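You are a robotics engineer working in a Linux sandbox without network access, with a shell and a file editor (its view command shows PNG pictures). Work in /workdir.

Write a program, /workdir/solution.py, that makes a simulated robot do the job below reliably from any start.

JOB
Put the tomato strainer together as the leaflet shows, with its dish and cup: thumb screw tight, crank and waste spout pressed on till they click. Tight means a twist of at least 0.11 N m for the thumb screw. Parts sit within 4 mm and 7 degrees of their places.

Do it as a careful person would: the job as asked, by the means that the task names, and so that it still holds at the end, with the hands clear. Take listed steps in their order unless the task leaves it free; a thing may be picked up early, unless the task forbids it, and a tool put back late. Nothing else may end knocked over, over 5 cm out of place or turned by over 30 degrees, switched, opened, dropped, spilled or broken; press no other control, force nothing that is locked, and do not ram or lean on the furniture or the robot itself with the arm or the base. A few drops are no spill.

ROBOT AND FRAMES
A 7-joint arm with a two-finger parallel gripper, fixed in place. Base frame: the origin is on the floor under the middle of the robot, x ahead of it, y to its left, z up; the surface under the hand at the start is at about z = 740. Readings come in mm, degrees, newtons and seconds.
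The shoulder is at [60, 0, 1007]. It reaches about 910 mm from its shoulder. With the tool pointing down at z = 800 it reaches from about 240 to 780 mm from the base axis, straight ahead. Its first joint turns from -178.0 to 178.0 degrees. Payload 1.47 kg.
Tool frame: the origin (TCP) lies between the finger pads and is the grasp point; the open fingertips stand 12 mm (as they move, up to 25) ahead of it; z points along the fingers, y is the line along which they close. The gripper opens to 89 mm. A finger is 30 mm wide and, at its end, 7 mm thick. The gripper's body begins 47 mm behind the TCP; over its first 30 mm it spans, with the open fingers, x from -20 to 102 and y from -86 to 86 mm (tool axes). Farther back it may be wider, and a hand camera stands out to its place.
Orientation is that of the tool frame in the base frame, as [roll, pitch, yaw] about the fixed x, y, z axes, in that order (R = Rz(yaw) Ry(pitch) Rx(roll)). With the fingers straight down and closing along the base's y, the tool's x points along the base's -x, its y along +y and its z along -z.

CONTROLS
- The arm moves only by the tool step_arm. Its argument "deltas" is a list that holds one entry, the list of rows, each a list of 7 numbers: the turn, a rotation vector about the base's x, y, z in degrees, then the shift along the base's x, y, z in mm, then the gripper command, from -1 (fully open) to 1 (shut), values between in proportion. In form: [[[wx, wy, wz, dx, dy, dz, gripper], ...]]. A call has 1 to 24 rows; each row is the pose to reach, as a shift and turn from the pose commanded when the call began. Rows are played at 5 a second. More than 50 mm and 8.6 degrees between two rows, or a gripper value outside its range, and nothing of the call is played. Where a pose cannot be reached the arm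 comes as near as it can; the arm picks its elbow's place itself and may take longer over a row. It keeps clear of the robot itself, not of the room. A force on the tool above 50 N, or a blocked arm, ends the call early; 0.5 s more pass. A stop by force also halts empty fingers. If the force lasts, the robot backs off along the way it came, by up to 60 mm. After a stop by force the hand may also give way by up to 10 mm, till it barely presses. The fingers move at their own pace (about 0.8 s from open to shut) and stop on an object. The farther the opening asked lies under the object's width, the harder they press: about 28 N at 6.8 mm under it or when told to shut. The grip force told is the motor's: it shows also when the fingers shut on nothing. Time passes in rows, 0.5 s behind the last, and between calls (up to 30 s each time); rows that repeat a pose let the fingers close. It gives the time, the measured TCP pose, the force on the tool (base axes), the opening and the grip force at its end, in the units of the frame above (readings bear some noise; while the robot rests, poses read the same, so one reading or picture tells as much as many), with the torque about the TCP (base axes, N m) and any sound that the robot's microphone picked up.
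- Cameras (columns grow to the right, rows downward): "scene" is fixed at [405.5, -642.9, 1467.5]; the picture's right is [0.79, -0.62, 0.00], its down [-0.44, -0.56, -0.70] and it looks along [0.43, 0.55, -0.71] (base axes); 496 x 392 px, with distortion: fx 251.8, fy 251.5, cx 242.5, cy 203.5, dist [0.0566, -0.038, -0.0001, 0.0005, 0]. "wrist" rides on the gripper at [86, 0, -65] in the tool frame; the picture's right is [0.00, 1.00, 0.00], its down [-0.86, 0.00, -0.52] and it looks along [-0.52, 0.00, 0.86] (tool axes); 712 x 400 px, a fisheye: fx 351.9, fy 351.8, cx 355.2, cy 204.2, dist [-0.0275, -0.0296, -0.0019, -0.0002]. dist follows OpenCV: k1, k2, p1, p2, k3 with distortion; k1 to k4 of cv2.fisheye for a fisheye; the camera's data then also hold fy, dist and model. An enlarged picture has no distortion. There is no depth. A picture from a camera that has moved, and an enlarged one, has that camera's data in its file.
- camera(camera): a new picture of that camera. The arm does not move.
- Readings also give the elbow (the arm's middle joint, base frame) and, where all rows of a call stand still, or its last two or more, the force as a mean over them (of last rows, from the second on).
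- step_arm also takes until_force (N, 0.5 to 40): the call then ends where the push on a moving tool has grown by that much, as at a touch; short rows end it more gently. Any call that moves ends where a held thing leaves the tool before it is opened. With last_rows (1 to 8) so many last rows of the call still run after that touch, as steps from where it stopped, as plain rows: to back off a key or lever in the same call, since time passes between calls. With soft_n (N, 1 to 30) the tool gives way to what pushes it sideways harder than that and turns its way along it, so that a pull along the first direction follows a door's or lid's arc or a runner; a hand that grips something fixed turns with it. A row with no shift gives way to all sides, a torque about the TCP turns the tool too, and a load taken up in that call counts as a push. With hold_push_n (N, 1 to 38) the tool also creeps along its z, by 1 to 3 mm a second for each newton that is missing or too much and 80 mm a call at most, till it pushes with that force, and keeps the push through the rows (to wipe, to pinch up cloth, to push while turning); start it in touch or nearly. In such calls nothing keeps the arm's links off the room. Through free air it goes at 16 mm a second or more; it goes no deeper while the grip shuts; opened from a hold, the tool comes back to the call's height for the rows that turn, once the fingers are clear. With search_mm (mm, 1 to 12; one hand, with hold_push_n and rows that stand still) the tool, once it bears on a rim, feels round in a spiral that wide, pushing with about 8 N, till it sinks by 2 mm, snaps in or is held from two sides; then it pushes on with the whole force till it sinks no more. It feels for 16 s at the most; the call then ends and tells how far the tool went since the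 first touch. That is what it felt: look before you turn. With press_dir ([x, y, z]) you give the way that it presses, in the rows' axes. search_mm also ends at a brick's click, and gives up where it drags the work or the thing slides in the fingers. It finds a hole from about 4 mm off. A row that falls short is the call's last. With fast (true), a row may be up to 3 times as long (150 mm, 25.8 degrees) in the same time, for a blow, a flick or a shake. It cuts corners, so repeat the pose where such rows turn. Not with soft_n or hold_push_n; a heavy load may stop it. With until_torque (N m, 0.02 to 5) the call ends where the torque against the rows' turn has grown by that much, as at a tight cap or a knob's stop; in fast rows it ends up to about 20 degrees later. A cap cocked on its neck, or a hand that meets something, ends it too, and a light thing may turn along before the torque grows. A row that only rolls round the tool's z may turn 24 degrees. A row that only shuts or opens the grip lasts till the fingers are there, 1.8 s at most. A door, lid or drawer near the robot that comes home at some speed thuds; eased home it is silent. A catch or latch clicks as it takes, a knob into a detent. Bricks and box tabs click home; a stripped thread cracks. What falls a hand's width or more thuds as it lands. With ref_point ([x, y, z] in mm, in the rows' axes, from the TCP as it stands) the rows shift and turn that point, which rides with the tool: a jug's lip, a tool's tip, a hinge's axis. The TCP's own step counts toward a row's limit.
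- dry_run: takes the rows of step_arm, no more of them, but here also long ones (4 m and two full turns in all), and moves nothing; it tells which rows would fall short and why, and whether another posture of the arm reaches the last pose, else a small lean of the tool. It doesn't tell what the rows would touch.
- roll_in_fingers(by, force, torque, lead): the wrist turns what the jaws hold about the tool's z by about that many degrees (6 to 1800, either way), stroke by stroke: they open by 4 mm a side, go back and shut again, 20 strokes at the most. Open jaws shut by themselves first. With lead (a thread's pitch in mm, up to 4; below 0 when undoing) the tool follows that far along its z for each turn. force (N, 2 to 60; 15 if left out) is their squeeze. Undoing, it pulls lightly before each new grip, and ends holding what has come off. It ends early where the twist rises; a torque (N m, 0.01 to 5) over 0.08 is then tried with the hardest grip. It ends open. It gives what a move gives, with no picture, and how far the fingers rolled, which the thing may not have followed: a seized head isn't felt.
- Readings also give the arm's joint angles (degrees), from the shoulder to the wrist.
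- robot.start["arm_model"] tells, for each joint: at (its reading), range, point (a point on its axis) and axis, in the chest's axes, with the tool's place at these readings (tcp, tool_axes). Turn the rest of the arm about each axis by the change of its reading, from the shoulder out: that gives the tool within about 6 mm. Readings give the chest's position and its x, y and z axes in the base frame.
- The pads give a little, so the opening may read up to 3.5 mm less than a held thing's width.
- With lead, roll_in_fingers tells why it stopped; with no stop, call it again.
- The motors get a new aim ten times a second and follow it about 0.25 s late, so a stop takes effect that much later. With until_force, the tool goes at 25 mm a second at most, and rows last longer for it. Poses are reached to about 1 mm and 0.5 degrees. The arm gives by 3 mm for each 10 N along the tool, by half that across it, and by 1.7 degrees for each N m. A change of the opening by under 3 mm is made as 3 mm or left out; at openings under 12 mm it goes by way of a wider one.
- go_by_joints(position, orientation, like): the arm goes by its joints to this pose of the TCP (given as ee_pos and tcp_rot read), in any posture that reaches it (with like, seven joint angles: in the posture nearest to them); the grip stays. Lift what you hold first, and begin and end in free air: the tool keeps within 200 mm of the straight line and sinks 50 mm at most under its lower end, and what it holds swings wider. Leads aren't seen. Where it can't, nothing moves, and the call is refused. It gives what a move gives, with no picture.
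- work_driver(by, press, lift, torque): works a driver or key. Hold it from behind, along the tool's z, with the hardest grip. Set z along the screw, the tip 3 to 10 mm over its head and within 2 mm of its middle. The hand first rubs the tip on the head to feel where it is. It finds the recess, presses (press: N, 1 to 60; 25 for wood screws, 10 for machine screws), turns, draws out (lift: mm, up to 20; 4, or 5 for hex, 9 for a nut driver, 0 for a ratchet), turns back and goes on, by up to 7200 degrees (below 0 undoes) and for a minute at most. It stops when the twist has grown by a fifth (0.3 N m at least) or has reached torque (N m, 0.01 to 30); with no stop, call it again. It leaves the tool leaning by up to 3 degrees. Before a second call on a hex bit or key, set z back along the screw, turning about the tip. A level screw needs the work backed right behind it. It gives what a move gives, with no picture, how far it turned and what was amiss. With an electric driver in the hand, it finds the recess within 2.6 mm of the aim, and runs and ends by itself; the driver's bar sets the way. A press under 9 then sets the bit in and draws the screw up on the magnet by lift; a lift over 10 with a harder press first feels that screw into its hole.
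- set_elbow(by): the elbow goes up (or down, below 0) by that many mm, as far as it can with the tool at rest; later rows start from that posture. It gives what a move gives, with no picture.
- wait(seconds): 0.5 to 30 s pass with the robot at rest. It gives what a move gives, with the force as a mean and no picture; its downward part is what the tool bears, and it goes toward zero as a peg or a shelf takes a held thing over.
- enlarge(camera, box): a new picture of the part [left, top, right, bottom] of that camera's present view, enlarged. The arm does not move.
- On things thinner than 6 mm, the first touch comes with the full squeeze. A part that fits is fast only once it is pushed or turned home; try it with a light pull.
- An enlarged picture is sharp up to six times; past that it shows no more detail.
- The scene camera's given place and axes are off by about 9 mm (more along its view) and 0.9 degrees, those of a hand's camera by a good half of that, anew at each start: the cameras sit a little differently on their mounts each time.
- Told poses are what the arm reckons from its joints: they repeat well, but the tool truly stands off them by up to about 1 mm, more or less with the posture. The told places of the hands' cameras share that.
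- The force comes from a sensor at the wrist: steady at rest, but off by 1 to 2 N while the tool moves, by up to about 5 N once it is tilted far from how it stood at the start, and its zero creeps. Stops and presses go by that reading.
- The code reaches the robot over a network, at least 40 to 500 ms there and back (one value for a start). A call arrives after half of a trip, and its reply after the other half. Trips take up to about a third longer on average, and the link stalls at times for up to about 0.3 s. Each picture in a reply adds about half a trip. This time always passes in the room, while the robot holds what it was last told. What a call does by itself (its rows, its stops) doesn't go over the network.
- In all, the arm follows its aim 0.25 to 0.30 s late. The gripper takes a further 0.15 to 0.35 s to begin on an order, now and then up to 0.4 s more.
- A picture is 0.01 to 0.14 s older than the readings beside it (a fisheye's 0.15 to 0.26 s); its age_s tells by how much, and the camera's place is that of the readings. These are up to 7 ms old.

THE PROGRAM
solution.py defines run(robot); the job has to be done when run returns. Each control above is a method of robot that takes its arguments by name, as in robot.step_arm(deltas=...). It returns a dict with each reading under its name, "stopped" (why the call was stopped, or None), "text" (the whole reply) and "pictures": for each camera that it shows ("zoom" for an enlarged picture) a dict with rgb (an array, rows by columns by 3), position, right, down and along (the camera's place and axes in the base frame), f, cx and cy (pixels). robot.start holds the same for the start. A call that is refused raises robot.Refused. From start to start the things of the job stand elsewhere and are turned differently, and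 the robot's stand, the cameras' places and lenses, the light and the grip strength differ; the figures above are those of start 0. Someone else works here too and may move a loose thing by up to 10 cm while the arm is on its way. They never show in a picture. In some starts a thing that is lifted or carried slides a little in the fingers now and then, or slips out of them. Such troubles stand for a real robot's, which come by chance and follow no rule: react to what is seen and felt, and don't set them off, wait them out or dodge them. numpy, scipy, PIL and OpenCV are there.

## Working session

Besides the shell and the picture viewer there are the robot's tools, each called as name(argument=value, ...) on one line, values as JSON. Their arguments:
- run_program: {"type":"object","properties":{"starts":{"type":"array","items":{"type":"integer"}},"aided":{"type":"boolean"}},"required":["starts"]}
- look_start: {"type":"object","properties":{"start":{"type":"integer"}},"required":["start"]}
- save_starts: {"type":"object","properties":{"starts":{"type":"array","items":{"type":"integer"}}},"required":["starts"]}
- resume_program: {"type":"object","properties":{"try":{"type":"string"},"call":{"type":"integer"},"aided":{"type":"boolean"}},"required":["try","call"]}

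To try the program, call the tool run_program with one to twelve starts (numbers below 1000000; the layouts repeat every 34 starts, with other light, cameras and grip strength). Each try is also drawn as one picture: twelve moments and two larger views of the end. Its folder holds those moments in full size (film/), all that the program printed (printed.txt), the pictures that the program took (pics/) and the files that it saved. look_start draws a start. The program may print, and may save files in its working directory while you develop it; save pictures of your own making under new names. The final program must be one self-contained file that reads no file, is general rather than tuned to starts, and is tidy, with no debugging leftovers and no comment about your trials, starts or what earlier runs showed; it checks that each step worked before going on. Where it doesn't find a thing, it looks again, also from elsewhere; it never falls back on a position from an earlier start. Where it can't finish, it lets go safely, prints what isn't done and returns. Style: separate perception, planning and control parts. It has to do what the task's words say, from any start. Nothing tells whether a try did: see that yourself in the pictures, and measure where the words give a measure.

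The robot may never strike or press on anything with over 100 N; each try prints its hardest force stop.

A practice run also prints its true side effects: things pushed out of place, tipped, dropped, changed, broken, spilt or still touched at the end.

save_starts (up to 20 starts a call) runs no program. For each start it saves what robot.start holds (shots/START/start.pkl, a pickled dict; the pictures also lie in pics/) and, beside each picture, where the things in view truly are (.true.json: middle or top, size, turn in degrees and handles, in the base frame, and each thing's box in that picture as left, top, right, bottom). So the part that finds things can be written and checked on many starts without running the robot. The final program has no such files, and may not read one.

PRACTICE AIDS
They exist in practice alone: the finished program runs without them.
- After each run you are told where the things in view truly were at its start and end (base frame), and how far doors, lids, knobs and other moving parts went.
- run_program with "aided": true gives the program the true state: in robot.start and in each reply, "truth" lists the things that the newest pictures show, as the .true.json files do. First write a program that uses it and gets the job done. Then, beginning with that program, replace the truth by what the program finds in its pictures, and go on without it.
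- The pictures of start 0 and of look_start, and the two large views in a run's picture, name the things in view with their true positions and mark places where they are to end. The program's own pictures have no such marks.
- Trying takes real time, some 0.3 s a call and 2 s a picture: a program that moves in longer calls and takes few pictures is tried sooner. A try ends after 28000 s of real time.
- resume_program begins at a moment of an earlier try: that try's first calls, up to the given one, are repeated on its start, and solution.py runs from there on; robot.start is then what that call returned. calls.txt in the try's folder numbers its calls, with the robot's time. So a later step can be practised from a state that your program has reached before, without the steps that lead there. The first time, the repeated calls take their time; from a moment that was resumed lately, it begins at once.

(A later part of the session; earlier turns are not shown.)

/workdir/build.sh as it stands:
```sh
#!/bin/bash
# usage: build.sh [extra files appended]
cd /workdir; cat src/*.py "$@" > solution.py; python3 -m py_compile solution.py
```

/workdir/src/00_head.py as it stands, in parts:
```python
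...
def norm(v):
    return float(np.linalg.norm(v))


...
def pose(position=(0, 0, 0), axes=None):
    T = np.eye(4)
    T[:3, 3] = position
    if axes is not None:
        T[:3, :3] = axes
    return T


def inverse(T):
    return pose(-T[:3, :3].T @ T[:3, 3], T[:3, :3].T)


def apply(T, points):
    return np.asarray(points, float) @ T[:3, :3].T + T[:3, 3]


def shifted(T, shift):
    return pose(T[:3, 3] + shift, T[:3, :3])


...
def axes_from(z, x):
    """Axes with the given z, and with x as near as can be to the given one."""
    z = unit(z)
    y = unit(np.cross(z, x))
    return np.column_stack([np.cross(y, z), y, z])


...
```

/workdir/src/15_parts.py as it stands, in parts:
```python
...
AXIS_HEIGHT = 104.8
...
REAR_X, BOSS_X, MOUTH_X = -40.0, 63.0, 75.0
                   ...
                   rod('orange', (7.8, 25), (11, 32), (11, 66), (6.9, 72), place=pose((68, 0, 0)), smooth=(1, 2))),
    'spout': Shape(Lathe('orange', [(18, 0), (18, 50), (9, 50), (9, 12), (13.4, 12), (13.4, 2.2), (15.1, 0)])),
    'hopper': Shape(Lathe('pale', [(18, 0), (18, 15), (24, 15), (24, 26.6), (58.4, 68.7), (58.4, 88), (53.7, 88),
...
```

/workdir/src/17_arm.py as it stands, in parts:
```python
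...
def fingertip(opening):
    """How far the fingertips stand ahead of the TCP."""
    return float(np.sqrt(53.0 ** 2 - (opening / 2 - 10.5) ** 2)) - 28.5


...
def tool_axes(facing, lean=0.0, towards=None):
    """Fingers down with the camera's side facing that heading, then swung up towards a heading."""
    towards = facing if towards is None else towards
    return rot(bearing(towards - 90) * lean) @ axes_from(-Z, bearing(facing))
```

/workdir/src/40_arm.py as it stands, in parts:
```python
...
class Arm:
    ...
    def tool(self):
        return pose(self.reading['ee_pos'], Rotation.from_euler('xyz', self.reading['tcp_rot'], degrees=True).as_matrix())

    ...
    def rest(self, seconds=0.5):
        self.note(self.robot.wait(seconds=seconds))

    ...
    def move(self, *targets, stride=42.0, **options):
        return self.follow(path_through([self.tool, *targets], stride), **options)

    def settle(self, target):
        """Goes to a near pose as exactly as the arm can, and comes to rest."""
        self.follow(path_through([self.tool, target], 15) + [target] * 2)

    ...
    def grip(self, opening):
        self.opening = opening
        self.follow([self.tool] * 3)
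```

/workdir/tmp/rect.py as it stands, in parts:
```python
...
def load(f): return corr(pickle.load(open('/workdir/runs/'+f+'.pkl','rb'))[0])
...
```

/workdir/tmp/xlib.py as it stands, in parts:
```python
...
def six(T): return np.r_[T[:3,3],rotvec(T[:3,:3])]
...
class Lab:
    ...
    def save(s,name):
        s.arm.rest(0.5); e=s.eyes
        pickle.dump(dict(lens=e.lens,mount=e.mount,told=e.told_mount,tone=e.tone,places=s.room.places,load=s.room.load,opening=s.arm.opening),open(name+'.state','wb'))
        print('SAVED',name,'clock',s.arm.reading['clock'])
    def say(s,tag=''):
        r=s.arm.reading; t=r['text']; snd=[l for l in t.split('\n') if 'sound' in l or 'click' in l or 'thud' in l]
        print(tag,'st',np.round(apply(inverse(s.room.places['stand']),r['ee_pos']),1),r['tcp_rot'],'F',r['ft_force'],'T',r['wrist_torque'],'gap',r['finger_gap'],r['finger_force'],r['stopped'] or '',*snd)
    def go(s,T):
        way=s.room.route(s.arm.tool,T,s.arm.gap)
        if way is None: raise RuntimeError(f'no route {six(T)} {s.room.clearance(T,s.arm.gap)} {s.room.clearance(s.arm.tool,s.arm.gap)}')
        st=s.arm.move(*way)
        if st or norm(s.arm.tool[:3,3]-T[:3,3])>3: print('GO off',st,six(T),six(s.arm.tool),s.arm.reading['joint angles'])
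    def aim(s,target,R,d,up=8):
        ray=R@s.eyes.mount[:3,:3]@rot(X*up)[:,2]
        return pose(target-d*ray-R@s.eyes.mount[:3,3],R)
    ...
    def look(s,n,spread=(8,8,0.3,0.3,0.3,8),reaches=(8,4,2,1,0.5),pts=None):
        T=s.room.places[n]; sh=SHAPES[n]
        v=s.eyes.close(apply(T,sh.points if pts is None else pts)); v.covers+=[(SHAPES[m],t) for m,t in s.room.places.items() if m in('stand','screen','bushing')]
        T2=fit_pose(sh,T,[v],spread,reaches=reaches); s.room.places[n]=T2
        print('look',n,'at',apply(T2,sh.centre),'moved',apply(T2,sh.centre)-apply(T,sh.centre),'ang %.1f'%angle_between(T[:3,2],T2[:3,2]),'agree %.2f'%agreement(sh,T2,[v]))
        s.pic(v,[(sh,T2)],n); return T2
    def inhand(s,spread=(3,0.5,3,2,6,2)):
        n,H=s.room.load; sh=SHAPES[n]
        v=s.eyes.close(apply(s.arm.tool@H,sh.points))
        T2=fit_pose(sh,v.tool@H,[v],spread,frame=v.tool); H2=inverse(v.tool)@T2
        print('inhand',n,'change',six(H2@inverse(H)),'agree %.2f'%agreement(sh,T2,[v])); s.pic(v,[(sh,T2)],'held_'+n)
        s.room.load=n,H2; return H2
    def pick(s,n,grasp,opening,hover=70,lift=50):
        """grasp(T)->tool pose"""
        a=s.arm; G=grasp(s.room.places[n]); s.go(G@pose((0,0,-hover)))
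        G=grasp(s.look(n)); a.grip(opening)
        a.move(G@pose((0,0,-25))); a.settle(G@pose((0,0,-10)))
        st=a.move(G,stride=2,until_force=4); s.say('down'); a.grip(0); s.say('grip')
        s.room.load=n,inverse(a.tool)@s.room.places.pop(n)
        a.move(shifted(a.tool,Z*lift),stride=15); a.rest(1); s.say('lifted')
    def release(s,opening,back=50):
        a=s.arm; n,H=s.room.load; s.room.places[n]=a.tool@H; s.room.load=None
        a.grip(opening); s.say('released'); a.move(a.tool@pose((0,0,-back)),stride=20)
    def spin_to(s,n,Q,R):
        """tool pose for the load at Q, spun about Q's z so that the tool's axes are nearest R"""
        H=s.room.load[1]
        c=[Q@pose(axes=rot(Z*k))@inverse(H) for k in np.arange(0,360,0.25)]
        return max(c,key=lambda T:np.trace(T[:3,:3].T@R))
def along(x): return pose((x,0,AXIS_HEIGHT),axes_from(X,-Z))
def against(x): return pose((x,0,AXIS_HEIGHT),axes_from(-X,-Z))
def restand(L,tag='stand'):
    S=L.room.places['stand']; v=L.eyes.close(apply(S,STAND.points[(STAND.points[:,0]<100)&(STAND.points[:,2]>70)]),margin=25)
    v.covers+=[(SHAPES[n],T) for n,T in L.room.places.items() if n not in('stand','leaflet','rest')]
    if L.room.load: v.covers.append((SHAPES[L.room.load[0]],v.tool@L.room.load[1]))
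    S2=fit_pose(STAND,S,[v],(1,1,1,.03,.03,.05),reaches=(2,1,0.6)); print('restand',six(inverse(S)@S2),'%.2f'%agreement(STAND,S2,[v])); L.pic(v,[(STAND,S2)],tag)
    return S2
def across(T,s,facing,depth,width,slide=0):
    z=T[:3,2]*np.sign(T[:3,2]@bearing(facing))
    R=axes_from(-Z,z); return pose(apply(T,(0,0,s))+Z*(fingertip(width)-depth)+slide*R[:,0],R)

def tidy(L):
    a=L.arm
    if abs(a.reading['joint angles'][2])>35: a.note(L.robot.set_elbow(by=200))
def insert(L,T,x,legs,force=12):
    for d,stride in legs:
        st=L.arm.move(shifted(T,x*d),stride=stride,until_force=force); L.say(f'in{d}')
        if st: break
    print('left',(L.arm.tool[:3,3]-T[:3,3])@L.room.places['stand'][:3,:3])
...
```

View /workdir/tmp/m.png

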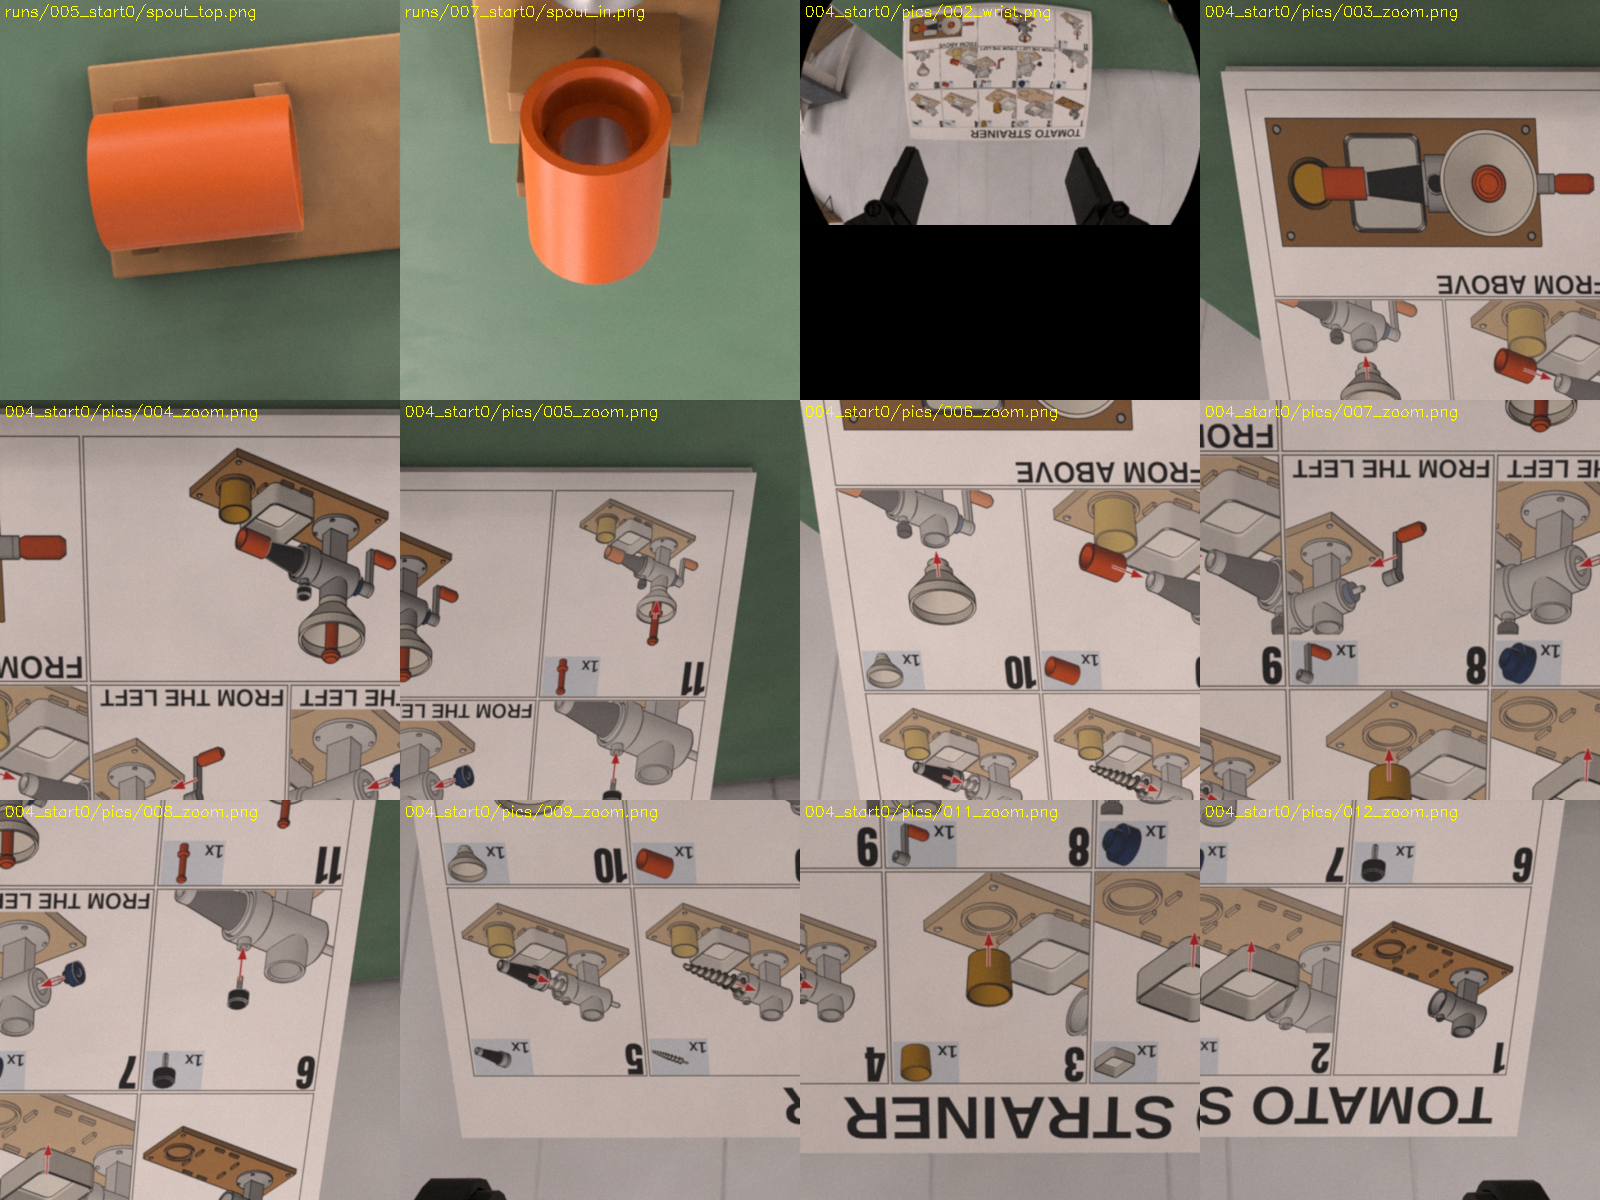

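```bash
cd /workdir && nproc; grep -n ' 38[01]\.\| 379\.' runs/018_start4/calls.txt; sed -i "s/\[(18, 0), (18, 50), (9, 50), (9, 12), (13.4, 12), (13.4, 2.2), (15.1, 0)\]/[(18, 0), (18, 50), (14.3, 50), (9, 12), (13.4, 12), (13.4, 2.2), (15.1, 0)]/" src/15_parts.py
cat > tmp/x8.py <<'EOF'
def pick2(L,n,grasp,opening,shut,hover=70,lift=50):
    s=L; a=s.arm; G=grasp(s.room.places[n]); s.go(G@pose((0,0,-hover)))
    G=grasp(s.look(n)); a.grip(opening)
    a.move(G@pose((0,0,-25))); a.settle(G@pose((0,0,-10)))
    st=a.move(G,stride=2,until_force=4); s.say('down'); a.grip(shut); s.say('grip')
    s.room.load=n,inverse(a.tool)@s.room.places.pop(n)
    a.move(shifted(a.tool,Z*lift),stride=15); a.rest(1); s.say('lifted')
def do_bushing(L):
    a=L.arm; P=L.room.places; S=P['stand']; x=-S[:3,0]
    a.grip(60); pick2(L,'bushing',lambda T:across(T,27.5,90,4.5,32),50,29.5); H=L.inhand()
    T=L.spin_to('bushing',S@against(-31),tool_axes(90))
    L.go(shifted(T,x*52+Z*45)); tidy(L); S2=restand(L); H=L.inhand(); T=L.spin_to('bushing',S2@against(-31),tool_axes(90))
    a.move(shifted(T,x*52)); a.settle(shifted(T,x*46)); L.say('front')
    insert(L,T,x,((34,1.5),(25,2),(12,3),(4,1),(0,1),(-5,1)),force=8); L.inhand()
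    L.release(46); L.look('bushing',spread=(1,3,1,1,1,1)); print('in stand',six(inverse(S2)@P['bushing'])); L.save('bushing')
def do_crank(L):
    a=L.arm; P=L.room.places; S=P['stand']; x=-S[:3,0]
    def g(T): return pose(apply(T,(31,0,21.5))+Z*(fingertip(6)-8),axes_from(-Z,T[:3,0]))
    L.pick('crank',g,24); H=L.inhand()
    T=L.spin_to('crank',S@against(-54),tool_axes(0))
    L.go(shifted(T,x*32+Z*45)); tidy(L); S2=restand(L); H=L.inhand(); T=L.spin_to('crank',S2@against(-54),tool_axes(0))
    a.move(shifted(T,x*30)); a.settle(shifted(T,x*24)); L.say('front')
    insert(L,T,x,((14,1.5),(6,2),(-4,1)),force=6); L.release(24); a.rest(2); L.save('crank_on')
    a.grip(0); G=pose(apply(S,(-54-25-15,0,AXIS_HEIGHT))+Z*(fingertip(0)-6),tool_axes(90))
    a.move(shifted(G,x*8+Z*60)); a.move(shifted(G,x*8)); a.settle(shifted(G,x*8)); L.say('behind')
    for d in (2,-2,-6,-10,-14,-18):
        a.told=''; st=a.move(shifted(G,x*d),stride=1,until_force=32); L.say(f'in{d}')
        if 'click' in a.told or norm(a.force)>30: break
    a.move(shifted(G,x*8)); a.move(shifted(G,x*8+Z*70)); a.grip(60)
    P['crank']=S@against(-53); L.go(L.aim(apply(S,(-70,0,80)),tool_axes(0,20),200)); L.look('crank',spread=(1,3,1,1,10,1)); print('in stand',six(inverse(S@against(-54))@P['crank']))
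    L.look('bushing',spread=(1,3,1,1,1,1)); print('in stand',six(inverse(S)@P['bushing'])); L.save('crank')
def do_spout(L):
    a=L.arm; P=L.room.places; S=P['stand']; x=S[:3,0]
    L.go(L.aim(apply(S,(110,0,105)),tool_axes(0,30),220)); Q=L.look('screen',spread=(1,2,2,3,1,2)); print('screen in stand',six(inverse(S@along(50))@Q), apply(inverse(S)@Q,(0,0,110)))
    L.go(L.aim(apply(S,(130,0,105)),tool_axes(-90,0),200)); Q=L.look('screen',spread=(1,2,2,3,1,2)); print('screen in stand',six(inverse(S@along(50))@Q), apply(inverse(S)@Q,(0,0,110)))
    a.grip(70); L.pick('spout',lambda T:across(T,27,-90,8,36),56); H=L.inhand()
    T=L.spin_to('spout',Q@pose((0,0,98)),tool_axes(-90))
    L.go(shifted(T,x*35+Z*35)); tidy(L); H=L.inhand(); T=L.spin_to('spout',Q@pose((0,0,98)),tool_axes(-90))
    a.move(shifted(T,x*30)); a.settle(shifted(T,x*20)); L.say('front'); L.save('spout_front')
    for d in (12,8,4,2,0,-2,-4,-6,-8,-10,-12):
        a.told=''; st=a.move(shifted(T,Q[:3,2]*d),stride=1,until_force=30); L.say(f'in{d}')
        if 'click' in a.told or norm(a.force)>25: break
    print('left',(L.arm.tool[:3,3]-T[:3,3])@S[:3,:3]); L.inhand()
    L.release(54); L.look('spout',spread=(1,3,1,1,1,1)); print('in stand',six(inverse(S)@P['spout'])); L.save('spout')
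def run(robot):
    L=Lab(robot,'018_start4/tight'); S=L.room.places['stand']; L.room.places['screw']=S@pose((BOSS_X,0,128.8))
    for f in (do_bushing,do_crank,do_spout):
        try: f(L)
        except Exception:
            traceback.print_exc(limit=-2); print('FAILED',f.__name__)
            if L.room.load: return
EOF
./build.sh tmp/xlib.py tmp/x7.py tmp/x8.py
```

```text
2
129:129 379.5 s wait
130:130 379.7 s enlarge
131:131 381.1 s wait
```

resume_program(try="018_start4", call=131, aided=true)

```text
start 4: the program ran to its end; ended at 568 s after 119 calls; force stops 0; side effects: none; picture: runs/019_start4/film.png
truly, at the start (base frame, mm): pulp dish middle [590.0, -169.0, 761.0], turned 41.0 degrees; skins cup middle [770.0, 188.0, 766.0], turned -144.0 degrees; strainer auger middle [453.0, 62.0, 787.0], turned -89.0 degrees; strainer screen middle [458.0, -152.0, 786.0], turned -89.0 degrees; shaft bushing middle [450.0, 220.0, 786.0], turned -89.0 degrees; strainer hopper middle [752.0, 476.0, 784.0], turned -121.0 degrees; strainer plunger middle [451.0, 639.0, 804.0], turned -140.0 degrees; thumb screw middle [583.0, 385.0, 752.0], turned 13.0 degrees; strainer crank middle [463.0, 337.0, 751.0], turned 166.0 degrees; waste spout middle [461.0, -277.0, 786.0], turned -115.0 degrees; drying rest middle [456.0, -34.0, 763.0], turned -89.0 degrees
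truly, at the end (base frame, mm): pulp dish middle [590.0, -169.0, 761.0], turned 41.0 degrees; skins cup middle [770.0, 188.0, 766.0], turned -144.0 degrees; strainer screen middle [620.0, 114.0, 844.0], turned 76.0 degrees; shaft bushing middle [620.0, 262.0, 844.0], turned 2.0 degrees; strainer hopper middle [752.0, 476.0, 784.0], turned -121.0 degrees; strainer plunger middle [451.0, 639.0, 804.0], turned -140.0 degrees; thumb screw middle [620.0, 157.0, 888.0], turned 138.0 degrees; strainer crank middle [624.0, 309.0, 810.0], turned 180.0 degrees; waste spout middle [619.0, 46.0, 842.0], turned 88.0 degrees; drying rest middle [458.0, -34.0, 763.0], turned -88.0 degrees; tomato strainer leaflet middle [880.0, -187.0, 873.0], turned -75.0 degrees
gree 0.82
in stand [-30.74  -0.   105.6   73.04 -73.76 -66.06]
SAVED crank clock 505.8
look screen at [620.1  112.73 843.93] moved [-0.59 -0.48  0.73] ang 1.6 agree 0.85
screen in stand [ 0.42  0.    1.3   0.64  0.43 90.51] [161.3   -0.24 103.07]
look screen at [620.22 112.98 844.08] moved [0.12 0.26 0.15] ang 0.2 agree 0.82
screen in stand [ 0.11  0.15  1.05  0.79  0.54 90.51] [161.04  -0.15 103.07]
look spout at [ 462.26 -277.06  786.2 ] moved [-0.56 -0.52  0.2 ] ang 1.4 agree 0.99
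down st [ 497.5 -157.5   61. ] [180.0, -0.2, -88.3] F [-0.1, 0.0, -0.1] T [0.0, 0.0, 0.0] gap 56.1 0.1 
grip st [ 498.4 -156.9   62.1] [-179.9, -0.2, -88.3] F [-1.1, 0.2, 2.2] T [0.0, -0.1, 0.0] gap 35.7 25.2 
lifted st [ 497.9 -157.5  110.7] [-179.9, -0.1, -88.3] F [-0.8, 0.1, -0.7] T [-0.02, -0.11, 0.0] gap 35.7 25.4 
inhand spout change [ 0.34 -0.08 -2.02  0.37 -0.29 -0.28] agree 0.98
inhand spout change [-0.08 -0.    0.05  0.01 -0.01 -0.01] agree 0.95
front st [196.1  -0.4 117.3] [179.6, 0.3, -89.9] F [0.1, 0.2, -0.4] T [-0.02, 0.02, 0.0] gap 35.7 24.8 
SAVED spout_front clock 542.2
in12 st [188.   -0.1 117.5] [-179.9, 0.3, -90.4] F [0.0, -0.1, -0.2] T [0.02, 0.0, 0.0] gap 35.7 25.1 
in8 st [183.9   0.3 117.1] [-179.9, 0.3, -90.4] F [-0.3, 0.0, -0.1] T [0.0, -0.04, 0.0] gap 35.7 25.1 
in4 st [179.8  -0.3 117.1] [-179.9, 0.3, -90.4] F [-0.2, 0.3, -0.2] T [-0.04, -0.03, 0.0] gap 35.7 25.4 
in2 st [177.9  -0.6 117. ] [-179.9, 0.8, -89.9] F [-0.2, -0.2, -0.2] T [0.03, -0.04, 0.0] gap 35.7 25.0 
in0 st [176.5   0.4 117.7] [179.6, 0.2, -90.4] F [-0.8, -1.0, -0.4] T [-0.03, -0.1, 0.0] gap 35.7 24.9 
in-2 st [175.2  -0.1 117.4] [-179.8, 0.2, -90.0] F [-0.2, -3.0, 0.6] T [0.01, -0.03, 0.02] gap 35.7 24.7 
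in-4 st [175.2  -0.6 117.4] [179.7, 0.3, -90.4] F [-0.4, -7.0, 0.4] T [-0.02, -0.03, 0.06] gap 35.7 25.7 
in-6 st [175.2  -0.6 117.4] [180.0, 0.3, -90.4] F [-1.7, -11.4, 2.3] T [-0.15, 0.05, 0.28] gap 35.7 25.7 
in-8 st [174.8   0.1 118.4] [-179.8, -0.2, -90.3] F [-3.3, -20.9, 3.7] T [-0.16, 0.02, 0.41] gap 35.7 25.2 
in-10 st [174.8   0.3 118.4] [179.8, -0.3, -90.5] F [-5.9, -30.0, 5.6] T [-0.33, 0.02, 0.58] gap 36.0 25.7 
left [-1.21  0.48  1.19]
inhand spout change [ 0.09  0.   -0.02 -0.01 -0.04 -0.31] agree 0.98
released st [174.8   0.  118.5] [179.8, -0.3, -90.5] F [-0.4, 0.1, -0.1] T [-0.02, -0.06, 0.01] gap 53.7 0.1 
look spout at [619.28  45.49 841.54] moved [-1.04 -0.46 -2.85] ang 1.5 agree 0.98
in stand [148.54  -0.65 102.05  70.73  70.23  68.26]
SAVED spout clock 568.0
```

```bash
cd /workdir && cut -c1-260 runs/019_start4/printed.txt | head -60; grep -n 'heard' runs/019_start4/log.txt | cut -c1-600
```

```text
look bushing at [450.47 219.42 786.23] moved [ 0.91 -1.05  0.23] ang 9.9 agree 0.89
down st [ -17.  -170.8   64.9] [179.8, -0.5, 91.3] F [-0.2, -0.2, 0.2] T [0.05, -0.02, 0.0] gap 50.4 0.1 
grip st [ -17.  -170.8   65.1] [179.8, -0.5, 91.3] F [-0.2, -0.3, 0.1] T [0.06, 0.0, 0.0] gap 30.3 2.7 
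lifted st [ -17.  -170.5  115.1] [179.8, -0.5, 91.3] F [-0.4, 0.0, 0.2] T [0.0, -0.05, 0.01] gap 30.3 2.8 
inhand bushing change [-2.06 -0.09  1.52  0.5   0.99 -0.14] agree 0.89
restand [ 0.04 -0.12  0.16 -0.01 -0.   -0.  ] 0.77
inhand bushing change [-0.34  0.02  0.17 -0.12  0.22  0.3 ] agree 0.86
front st [-107.3   -0.4  125.4] [-179.8, 0.7, 90.1] F [-0.5, -0.2, -0.1] T [0.04, -0.06, 0.0] gap 30.3 2.1 
in34 st [-94.6  -0.2 125.4] [179.7, 0.6, 90.1] F [-0.6, -0.4, -0.4] T [0.06, -0.06, 0.02] gap 30.3 3.0 
in25 st [-85.6  -0.1 125.5] [-179.8, 0.7, 90.1] F [-0.3, 0.1, -0.5] T [-0.02, -0.03, -0.01] gap 31.2 4.4 
in12 st [-72.9  -0.6 125.4] [179.7, 0.6, 89.6] F [-0.2, 0.1, -0.2] T [-0.02, -0.01, 0.0] gap 32.1 5.2 
in4 st [-66.3  -0.8 125.6] [-179.9, 1.0, 90.1] F [-0.1, 2.5, -0.8] T [0.01, -0.04, 0.01] gap 32.1 5.5 
in0 st [-63.9  -0.5 124.7] [-179.9, 0.3, 90.6] F [0.6, 7.2, -3.5] T [0.2, 0.02, 0.01] gap 32.1 6.0 
in-5 st [-56.5  -0.1 125.6] [179.7, 0.6, 90.0] F [-0.1, 1.3, -1.7] T [0.06, -0.03, 0.03] gap 32.1 5.6 stopped in row 9: the force on the tool changed by as much as was asked; the commanded pose now lies on the row's line, as far along as the tool got
left [ 4.28  0.12 -0.04]
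inhand bushing change [ 4.56 -0.03 -0.82  0.16 -0.05  0.03] agree 0.80
released st [-56.5   0.4 126.1] [179.8, 1.0, 89.9] F [-0.5, -0.1, -0.1] T [0.03, -0.07, 0.01] gap 46.5 0.1 
look bushing at [620.53 262.18 844.02] moved [-0.05  1.23 -1.8 ] ang 3.6 agree 0.85
in stand [-32.72   0.06 104.46  71.61 -72.72 -67.21]
SAVED bushing clock 431.8
look crank at [463.14 336.45 750.99] moved [-0.27 -1.24 -0.01] ang 0.8 agree 0.94
down st [-103.1 -163.6   26.5] [-179.9, -0.3, -14.1] F [-0.5, -0.3, -0.3] T [0.05, -0.08, 0.01] gap 24.3 0.0 
grip st [-103.4 -163.5   26.6] [-179.9, -0.3, -14.1] F [-0.6, 0.1, -0.4] T [0.0, -0.08, 0.01] gap 6.9 26.0 
lifted st [-103.9 -163.7   76.9] [-179.9, -0.3, -14.1] F [-0.1, -0.3, -1.2] T [0.04, 0.0, 0.0] gap 6.9 26.0 
inhand crank change [-0.12  0.25  0.43  0.73 -0.6   0.42] agree 0.86
restand [ 0.04  0.59  0.2  -0.    0.    0.01] 0.68
inhand crank change [ 0.25  0.23 -0.26 -0.41  0.2  -0.31] agree 0.82
front st [-100.4   31.8  119.8] [179.6, 0.0, 0.3] F [-0.5, -0.2, -0.7] T [0.03, -0.05, 0.01] gap 6.9 25.8 
in14 st [-89.4  32.3 121.3] [179.6, 0.0, -0.2] F [-0.5, 0.2, -1.0] T [0.0, -0.06, 0.0] gap 6.9 25.8 
in6 st [-81.3  32.  120.7] [179.6, -0.5, 0.3] F [-0.2, 0.2, -1.3] T [-0.03, -0.02, -0.01] gap 6.9 25.4 
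in-4 st [-74.   31.3 120.3] [-180.0, 0.0, 0.1] F [-0.5, 3.5, -1.5] T [0.15, -0.07, -0.15] gap 6.9 25.7 
left [ 1.63 -0.82 -0.34]
released st [-72.1  31.6 120. ] [179.5, -0.1, 0.1] F [-0.3, -0.5, -0.4] T [0.08, -0.04, 0.01] gap 24.0 0.0 
SAVED crank_on clock 472.3
behind st [-102.4    0.3  122.5] [180.0, 0.0, 90.3] F [-0.5, 0.0, -0.7] T [-0.01, -0.08, 0.01] gap 0.0 21.3 
in2 st [-96.2   0.4 121.4] [-180.0, 0.0, 89.8] F [-0.3, -0.1, -0.4] T [0.02, -0.04, 0.01] gap 0.0 21.4 
in-2 st [-92.4  -0.3 122.9] [-180.0, 0.0, 89.8] F [-0.6, 1.0, -0.6] T [0.07, -0.05, 0.0] gap 0.0 20.1 
in-6 st [-92.2  -0.4 122.5] [179.9, -0.4, 90.5] F [1.2, 7.3, -0.5] T [0.1, 0.0, 0.02] gap 0.0 20.4 
in-10 st [-92.   -0.6 122.7] [-180.0, -0.7, 90.5] F [5.3, 18.0, -0.6] T [0.29, -0.1, 0.07] gap 0.0 20.0 
in-14 st [-92.   -1.9 123.4] [179.5, -1.0, 90.7] F [10.1, 32.9, -0.6] T [0.68, -0.22, 0.15] gap 0.0 19.7 
look crank at [624.02 307.77 810.23] moved [ 3.42 -0.23 -0.67] ang 0.0 agree 0.96
in stand [ 0.79 -0.27 -1.2  -0.01  0.05 -5.32]
look bushing at [620.5  260.22 844.67] moved [-0.03 -1.96  0.66] ang 1.8 agree 0.82
in stand [-30.74  -0.   105.6   73.04 -73.76 -66.06]
SAVED crank clock 505.8
look screen at [620.1  112.73 843.93] moved [-0.59 -0.48  0.73] ang 1.6 agree 0.85
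screen in stand [ 0.42  0.    1.3   0.64  0.43 90.51] [161.3   -0.24 103.07]
look screen at [620.22 112.98 844.08] moved [0.12 0.26 0.15] ang 0.2 agree 0.82
screen in stand [ 0.11  0.15  1.05  0.79  0.54 90.51] [161.04  -0.15 103.07]
look spout at [ 462.26 -277.06  786.2 ] moved [-0.56 -0.52  0.2 ] ang 1.4 agree 0.99
down st [ 497.5 -157.5   61. ] [180.0, -0.2, -88.3] F [-0.1, 0.0, -0.1] T [0.0, 0.0, 0.0] gap 56.1 0.1 
grip st [ 498.4 -156.9   62.1] [-179.9, -0.2, -88.3] F [-1.1, 0.2, 2.2] T [0.0, -0.1, 0.0] gap 35.7 25.2 
lifted st [ 497.9 -157.5  110.7] [-179.9, -0.1, -88.3] F [-0.8, 0.1, -0.7] T [-0.02, -0.11, 0.0] gap 35.7 25.4 
inhand spout change [ 0.34 -0.08 -2.02  0.37 -0.29 -0.28] agree 0.98
inhand spout change [-0.08 -0.    0.05  0.01 -0.01 -0.01] agree 0.95
front st [196.1  -0.4 117.3] [179.6, 0.3, -89.9] F [0.1, 0.2, -0.4] T [-0.02, 0.02, 0.0] gap 35.7 24.8 
SAVED spout_front clock 542.2
in12 st [188.   -0.1 117.5] [-179.9, 0.3, -90.4] F [0.0, -0.1, -0.2] T [0.02, 0.0, 0.0] gap 35.7 25.1 
in8 st [183.9   0.3 117.1] [-179.9, 0.3, -90.4] F [-0.3, 0.0, -0.1] T [0.0, -0.04, 0.0] gap 35.7 25.1 
in4 st [179.8  -0.3 117.1] [-179.9, 0.3, -90.4] F [-0.2, 0.3, -0.2] T [-0.04, -0.03, 0.0] gap 35.7 25.4 
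45:clock: 465.3 | ee_pos: [651.9, 293.0, 860.4] | tcp_rot: [-180.0, 0.0, 0.1] | ft_force: [-0.5, 3.5, -1.5] | wrist_torque: [0.15, -0.07, -0.15] | finger_gap: 6.9 | finger_force: 25.7 | joint angles: [22.7, 44.1, 5.6, 71.0, -4.3, 65.1, 28.4] | elbow: [280.8, 98.1, 1181.1] | joints allow a turn about the tool's z of: [160.0, -220.0] , 1.0]] | heard: snap
91:clock: 551.5 | ee_pos: [620.0, 43.8, 857.6] | tcp_rot: [-179.8, 0.2, -90.0] | ft_force: [-0.2, -3.0, 0.6] | wrist_torque: [0.01, -0.03, 0.02] | finger_gap: 35.7 | finger_force: 24.7 | joint angles: [12.2, 24.3, -8.8, 103.8, 4.9, 52.0, 91.1] | elbow: [226.1, 28.1, 1253.1] | joints allow a turn about the tool's z of: [90.0, -300.0] , 1.0]] | heard: snap
```

View /workdir/runs/019_start4/film.png

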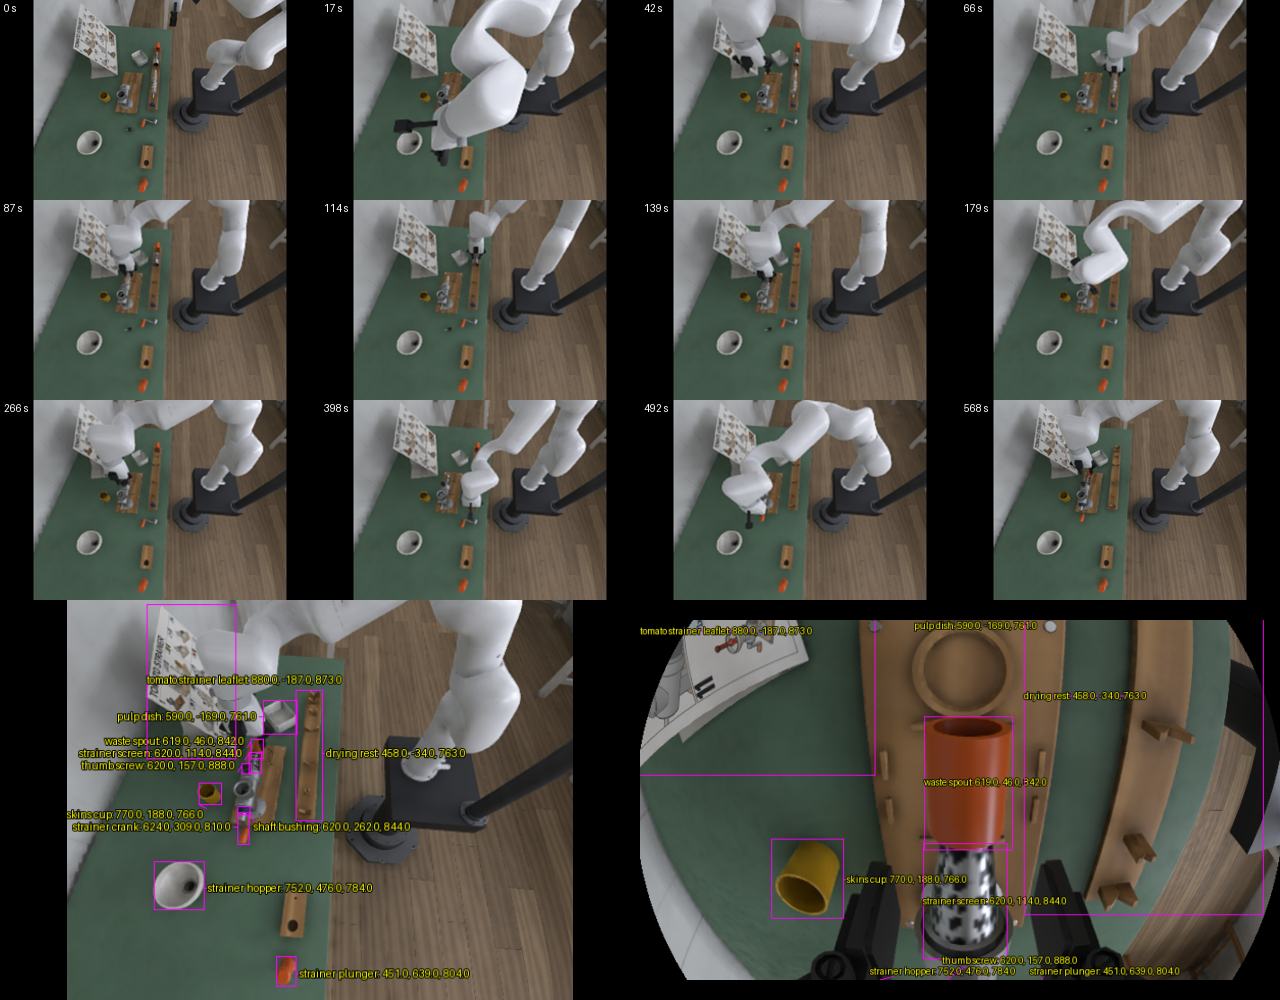

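```bash
cd /workdir && grep -H 'heard' runs/01[2-9]*/log.txt | sed 's/| joint angles.*heard/heard/' | cut -c1-260; sed -n '/look crank/,$p' runs/018_start1/printed.txt | sed -n 17,45p | cut -c1-200; grep -n '54[12]\.\|46[0-5]\.' runs/019_start4/calls.txt
```

```text
runs/018_start4/log.txt:clock: 418.4 | ee_pos: [620.5, 312.0, 866.6] | tcp_rot: [-179.7, 0.3, 88.9] | ft_force: [-0.1, 0.0, -0.1] | mean force: [-0.27, 0.04, -0.23] | wrist_torque: [0.01, 0.0, -0.01] | finger_gap: 45.6 | finger_force: 0.0 heard: thud
runs/018_start4/log.txt:clock: 464.2 | ee_pos: [651.3, 292.5, 861.0] | tcp_rot: [-179.9, 0.2, 0.0] | ft_force: [0.2, 3.9, -1.6] | wrist_torque: [0.06, -0.05, -0.04] | finger_gap: 6.9 | finger_force: 25.6 heard: snap
runs/019_start4/log.txt:clock: 465.3 | ee_pos: [651.9, 293.0, 860.4] | tcp_rot: [-180.0, 0.0, 0.1] | ft_force: [-0.5, 3.5, -1.5] | wrist_torque: [0.15, -0.07, -0.15] | finger_gap: 6.9 | finger_force: 25.7 heard: snap
runs/019_start4/log.txt:clock: 551.5 | ee_pos: [620.0, 43.8, 857.6] | tcp_rot: [-179.8, 0.2, -90.0] | ft_force: [-0.2, -3.0, 0.6] | wrist_torque: [0.01, -0.03, 0.02] | finger_gap: 35.7 | finger_force: 24.7 heard: snap
in-6 st [-73.7  31.1 122.6] [178.9, 0.0, 0.9] F [2.5, 11.5, -0.2] T [0.26, -0.05, -0.35] gap 6.8 27.0 
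in-8 st [-73.5  30.8 122.9] [179.4, -0.2, 1.0] F [5.3, 19.3, -0.6] T [0.43, -0.09, -0.59] gap 7.2 27.2 
left [ 1.51 -0.47  1.17]
inhand crank change [-0.05 -0.08  0.16  0.4  -0.22  0.59] agree 0.88
released st [-73.4  30.3 122.8] [179.5, -0.1, 0.8] F [-0.1, 0.0, -0.2] T [0.0, -0.01, 0.0] gap 23.9 0.0 
look crank at [702.06 259.   847.11] moved [-1.51  0.75  1.07] ang 0.3 agree 0.12
in stand [ -2.78   2.23  -0.29   1.28  -0.5  -87.69]
SAVED crank clock 315.9
look spout at [ 462.43 -297.55  786.23] moved [-0.63 -1.    0.23] ang 1.2 agree 0.86
down st [ 468.7 -208.    61.9] [-179.8, -0.3, -90.6] F [-0.1, -0.1, -0.2] T [0.02, -0.02, 0.0] gap 55.5 0.1 
grip st [ 469.1 -207.8   62.5] [-179.9, -0.2, -90.6] F [-0.8, 0.1, 2.5] T [-0.04, -0.04, -0.02] gap 36.1 26.9 
lifted st [ 469.  -207.4  112. ] [-179.9, -0.1, -90.6] F [-0.3, -0.1, -0.3] T [0.02, -0.04, -0.01] gap 36.1 26.6 
inhand spout change [-0.01  0.11 -0.06 -0.49 -0.12 -0.25] agree 0.83
inhand spout change [-0.06 -0.    0.04  0.01 -0.01 -0.01] agree 0.84
look screen at [670.24  62.96 842.78] moved [-0.12 -0.93 -0.45] ang 0.9 agree 0.16
screen in stand [-0.7  -0.05  1.71  2.1   2.6  89.45]
front st [208.1   3.2 122.7] [-179.6, 2.1, -89.8] F [0.6, -14.4, 18.9] T [-0.11, 0.06, 0.06] gap 35.0 25.9 
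SAVED spout_front clock 346.7
in8 st [183.3  -0.8 109.6] [179.6, 2.6, -89.7] F [0.5, -8.4, 9.1] T [-0.26, 0.02, 0.03] gap 34.6 26.3 
in4 st [173.5  -1.3 107.8] [179.4, 3.0, -89.0] F [0.6, -4.3, 3.3] T [-0.09, -0.05, -0.01] gap 35.0 26.2 
in2 st [174.4  -0.4 113.2] [-179.7, 3.0, -89.7] F [0.1, 0.0, -0.6] T [0.02, 0.0, -0.01] gap 34.6 25.8 
in0 st [178.2   0.3 114.8] [179.8, 2.8, -89.2] F [-0.1, -0.2, -0.8] T [0.02, -0.01, 0.0] gap 34.6 25.7 
in-2 st [175.2   0.8 115.2] [-180.0, 2.3, -89.7] F [-0.2, -0.3, -0.7] T [0.04, -0.02, 0.01] gap 34.6 25.9 
in-4 st [173.4   0.3 115.1] [-179.9, 3.0, -89.7] F [0.0, -0.9, -0.9] T [0.02, -0.01, -0.01] gap 34.6 25.6 
in-6 st [171.3   1.5 115.5] [-179.5, 2.5, -89.7] F [-0.3, -0.7, -0.9] T [0.02, -0.03, 0.0] gap 34.6 25.5 
in-8 st [170.2   0.7 115.5] [179.8, 2.6, -89.7] F [0.0, -1.6, -0.3] T [0.01, -0.02, 0.0] gap 34.6 25.4 
in-10 st [166.2   0.4 115.2] [179.8, 2.6, -89.2] F [0.4, -1.4, -0.4] T [0.02, 0.01, -0.01] gap 34.6 25.0 
in-12 st [165.9   0.8 115. ] [-179.9, 2.8, -89.7] F [-0.4, -1.4, -0.4] T [0.03, 0.01, 0.02] gap 34.6 25.3 
left [-11.51   0.13  -0.34]
184:184 461.1 s step_arm
185:185 462.6 s step_arm
186:186 465.3 s step_arm
232:232 541.0 s step_arm
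233:233 542.2 s wait
```

```bash
cd /workdir && sed -n 88,102p runs/019_start4/log.txt | sed 's/| joint angles.*, 1.0\]\]//' | cut -c1-250; grep -B1 go_by runs/018_start*/calls.txt; grep -B1 set_elbow runs/018_start*/calls.txt runs/019_start4/calls.txt | head -40; python3 - <<'EOF'
import pickle
d=pickle.load(open('/workdir/shots/4/start.pkl','rb'))
print([ (j['range']) for j in d['arm_model']['joints']] if 'joints' in d['arm_model'] else d['arm_model'])
EOF
grep -n 'stopped\|short' runs/018_start1/log.txt | sed 's/| joint angles.*, 1.0\]\]//' | cut -c1-500
```

```text
clock: 548.0 | ee_pos: [619.8, 39.2, 857.3] | tcp_rot: [-179.9, 0.3, -90.4] | ft_force: [-0.2, 0.3, -0.2] | wrist_torque: [-0.04, -0.03, 0.0] | finger_gap: 35.7 | finger_force: 25.4 | joint angles: [11.8, 24.2, -8.9, 104.0, 5.0, 52.0, 90.9] | elbow: 
clock: 549.1 | ee_pos: [619.5, 41.1, 857.2] | tcp_rot: [-179.9, 0.8, -89.9] | ft_force: [-0.2, -0.2, -0.2] | wrist_torque: [0.03, -0.04, 0.0] | finger_gap: 35.7 | finger_force: 25.0 | joint angles: [11.6, 24.2, -8.6, 104.0, 5.5, 52.1, 90.2] | elbow: 
clock: 550.2 | ee_pos: [620.5, 42.5, 857.9] | tcp_rot: [179.6, 0.2, -90.4] | ft_force: [-0.8, -1.0, -0.4] | wrist_torque: [-0.03, -0.1, 0.0] | finger_gap: 35.7 | finger_force: 24.9 | joint angles: [12.1, 24.6, -8.9, 103.1, 4.9, 53.1, 91.4] | elbow: [
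clock: 551.5 | ee_pos: [620.0, 43.8, 857.6] | tcp_rot: [-179.8, 0.2, -90.0] | ft_force: [-0.2, -3.0, 0.6] | wrist_torque: [0.01, -0.03, 0.02] | finger_gap: 35.7 | finger_force: 24.7  | heard: snap
clock: 553.0 | ee_pos: [619.5, 43.8, 857.6] | tcp_rot: [179.7, 0.3, -90.4] | ft_force: [-0.4, -7.0, 0.4] | wrist_torque: [-0.02, -0.03, 0.06] | finger_gap: 35.7 | finger_force: 25.7 
clock: 554.9 | ee_pos: [619.5, 43.8, 857.6] | tcp_rot: [180.0, 0.3, -90.4] | ft_force: [-1.7, -11.4, 2.3] | wrist_torque: [-0.15, 0.05, 0.28] | finger_gap: 35.7 | finger_force: 25.7 
clock: 557.2 | ee_pos: [620.2, 44.2, 858.6] | tcp_rot: [-179.8, -0.2, -90.3] | ft_force: [-3.3, -20.9, 3.7] | wrist_torque: [-0.16, 0.02, 0.41] | finger_gap: 35.7 | finger_force: 25.2 
clock: 559.8 | ee_pos: [620.4, 44.2, 858.6] | tcp_rot: [179.8, -0.3, -90.5] | ft_force: [-5.9, -30.0, 5.6] | wrist_torque: [-0.33, 0.02, 0.58] | finger_gap: 36.0 | finger_force: 25.7 
clock: 561.0 | ee_pos: [620.4, 44.2, 858.7] | tcp_rot: [179.8, -0.3, -90.5] | ft_force: [-5.7, -29.7, 5.7] | mean force: [-5.94, -29.84, 5.66] | wrist_torque: [-0.37, 0.07, 0.58] | finger_gap: 36.0 | finger_force: 25.7 
clock: 563.9 | ee_pos: [620.1, 44.2, 858.7] | tcp_rot: [179.8, -0.3, -90.5] | ft_force: [-0.4, 0.1, -0.1] | mean force: [-0.19, -0.43, -0.21] | wrist_torque: [-0.02, -0.06, 0.01] | finger_gap: 53.7 | finger_force: 0.1 | joint angles: [12.6, 24.5, -9.
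clock: 565.3 | ee_pos: [620.4, 70.1, 906.3] | tcp_rot: [180.0, 0.9, -89.8] | ft_force: [0.1, -0.3, -0.3] | wrist_torque: [0.05, -0.01, -0.01] | finger_gap: 53.7 | finger_force: 0.1 | joint angles: [14.1, 21.3, -8.4, 99.6, 4.5, 59.3, 93.8] | elbow: [2
clock: 566.5 | ee_pos: [620.3, 69.9, 905.8] | tcp_rot: [179.9, 0.9, -89.8] | ft_force: [-0.4, -0.1, -0.5] | mean force: [-0.22, -0.12, -0.57] | wrist_torque: [0.01, -0.07, 0.0] | finger_gap: 53.7 | finger_force: 0.1 | joint angles: [14.0, 21.4, -8.4,
clock: 568.0 | ee_pos: [620.3, 69.9, 905.8] | tcp_rot: [179.9, 0.9, -89.8] | ft_force: [-0.1, -0.3, -0.6] | mean force: [-0.24, -0.12, -0.6] | wrist_torque: [0.03, -0.03, 0.0] | finger_gap: 53.7 | finger_force: 0.1 | joint angles: [14.0, 21.4, -8.4, 
runs/018_start1/calls.txt:1 3.9 s go_by_joints
--
runs/018_start1/calls.txt-100 172.4 s step_arm
runs/018_start1/calls.txt:101 175.4 s go_by_joints
--
runs/018_start4/calls.txt:1 3.8 s go_by_joints
--
runs/018_start4/calls.txt-100 174.8 s step_arm
runs/018_start4/calls.txt:101 179.4 s go_by_joints
runs/018_start1/calls.txt-28 52.6 s step_arm
runs/018_start1/calls.txt:29 54.0 s set_elbow
--
runs/018_start4/calls.txt-28 53.5 s step_arm
runs/018_start4/calls.txt:29 55.0 s set_elbow
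--
runs/019_start4/calls.txt-28 53.5 s step_arm
runs/019_start4/calls.txt:29 55.0 s set_elbow
{'at': [-95.12, -45.97, 45.59, 120.8, 31.02, 94.36, 122.94], 'range': [[-175.0, 175.0], [-116.0, 118.0], [-175.0, 175.0], [-3.0, 181.0], [-175.0, 175.0], [-95.0, 178.0], [-175.0, 175.0]], 'point': [[60.0, 0.0, 0.0], [60.0, 0.0, 0.0], [78.8, 209.8, 203.7], [113.9, 181.0, 230.1], [330.0, -79.9, 322.4], [330.0, -79.9, 322.4], [371.3, -143.7, 225.4]], 'axis': [[0.0, 0.0, 1.0], [0.996, -0.0892, 0.0], [0.0641, 0.7161, 0.6951], [0.7413, 0.4321, -0.5136], [0.5411, -0.8375, 0.0763], [0.8399, 0.5427, 0.0002], [0.0003, 0.0, -1.0]], 'slides': [False, False, False, False, False, False, False], 'tcp': [371.3, -143.7, 75.7], 'tool_axes': [[-1.0, 0.0013, -0.0003], [0.0013, 1.0, 0.0], [0.0003, 0.0, -1.0]]}
85:clock: 189.3 | ee_pos: [675.2, 88.2, 908.3] | tcp_rot: [178.8, 45.5, -76.3] | ft_force: [-0.1, -0.9, 0.5] | wrist_torque: [0.07, 0.0, -0.02] | finger_gap: 0.0 | finger_force: 21.3 | joint angles: [-8.5, 47.0, 2.7, 65.6, 39.5, 88.3, 60.6] | elbow: [307.9, -35.1, 1168.0] | joints allow a turn about the tool's z of: [120.0, -270.0]  | stopped in row 6: the force on the tool changed by as much as was asked; the commanded pose now lies on the row's line, as far along as the tool got
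98:clock: 209.9 | ee_pos: [669.4, 106.2, 920.0] | tcp_rot: [-180.0, -0.1, -90.1] | ft_force: [0.0, -0.3, 0.0] | mean force: [0.04, -0.26, -0.08] | wrist_torque: [0.04, 0.0, 0.0] | finger_gap: 0.0 | finger_force: 21.9 | joint angles: [18.2, 31.8, -11.1, 81.7, 6.2, 67.1, 96.4] | elbow: [250.9, 51.9, 1228.8]  | fingers rolled: 0.0 | strokes: 0 | stopped: the jaws are shut, and hold nothing
```

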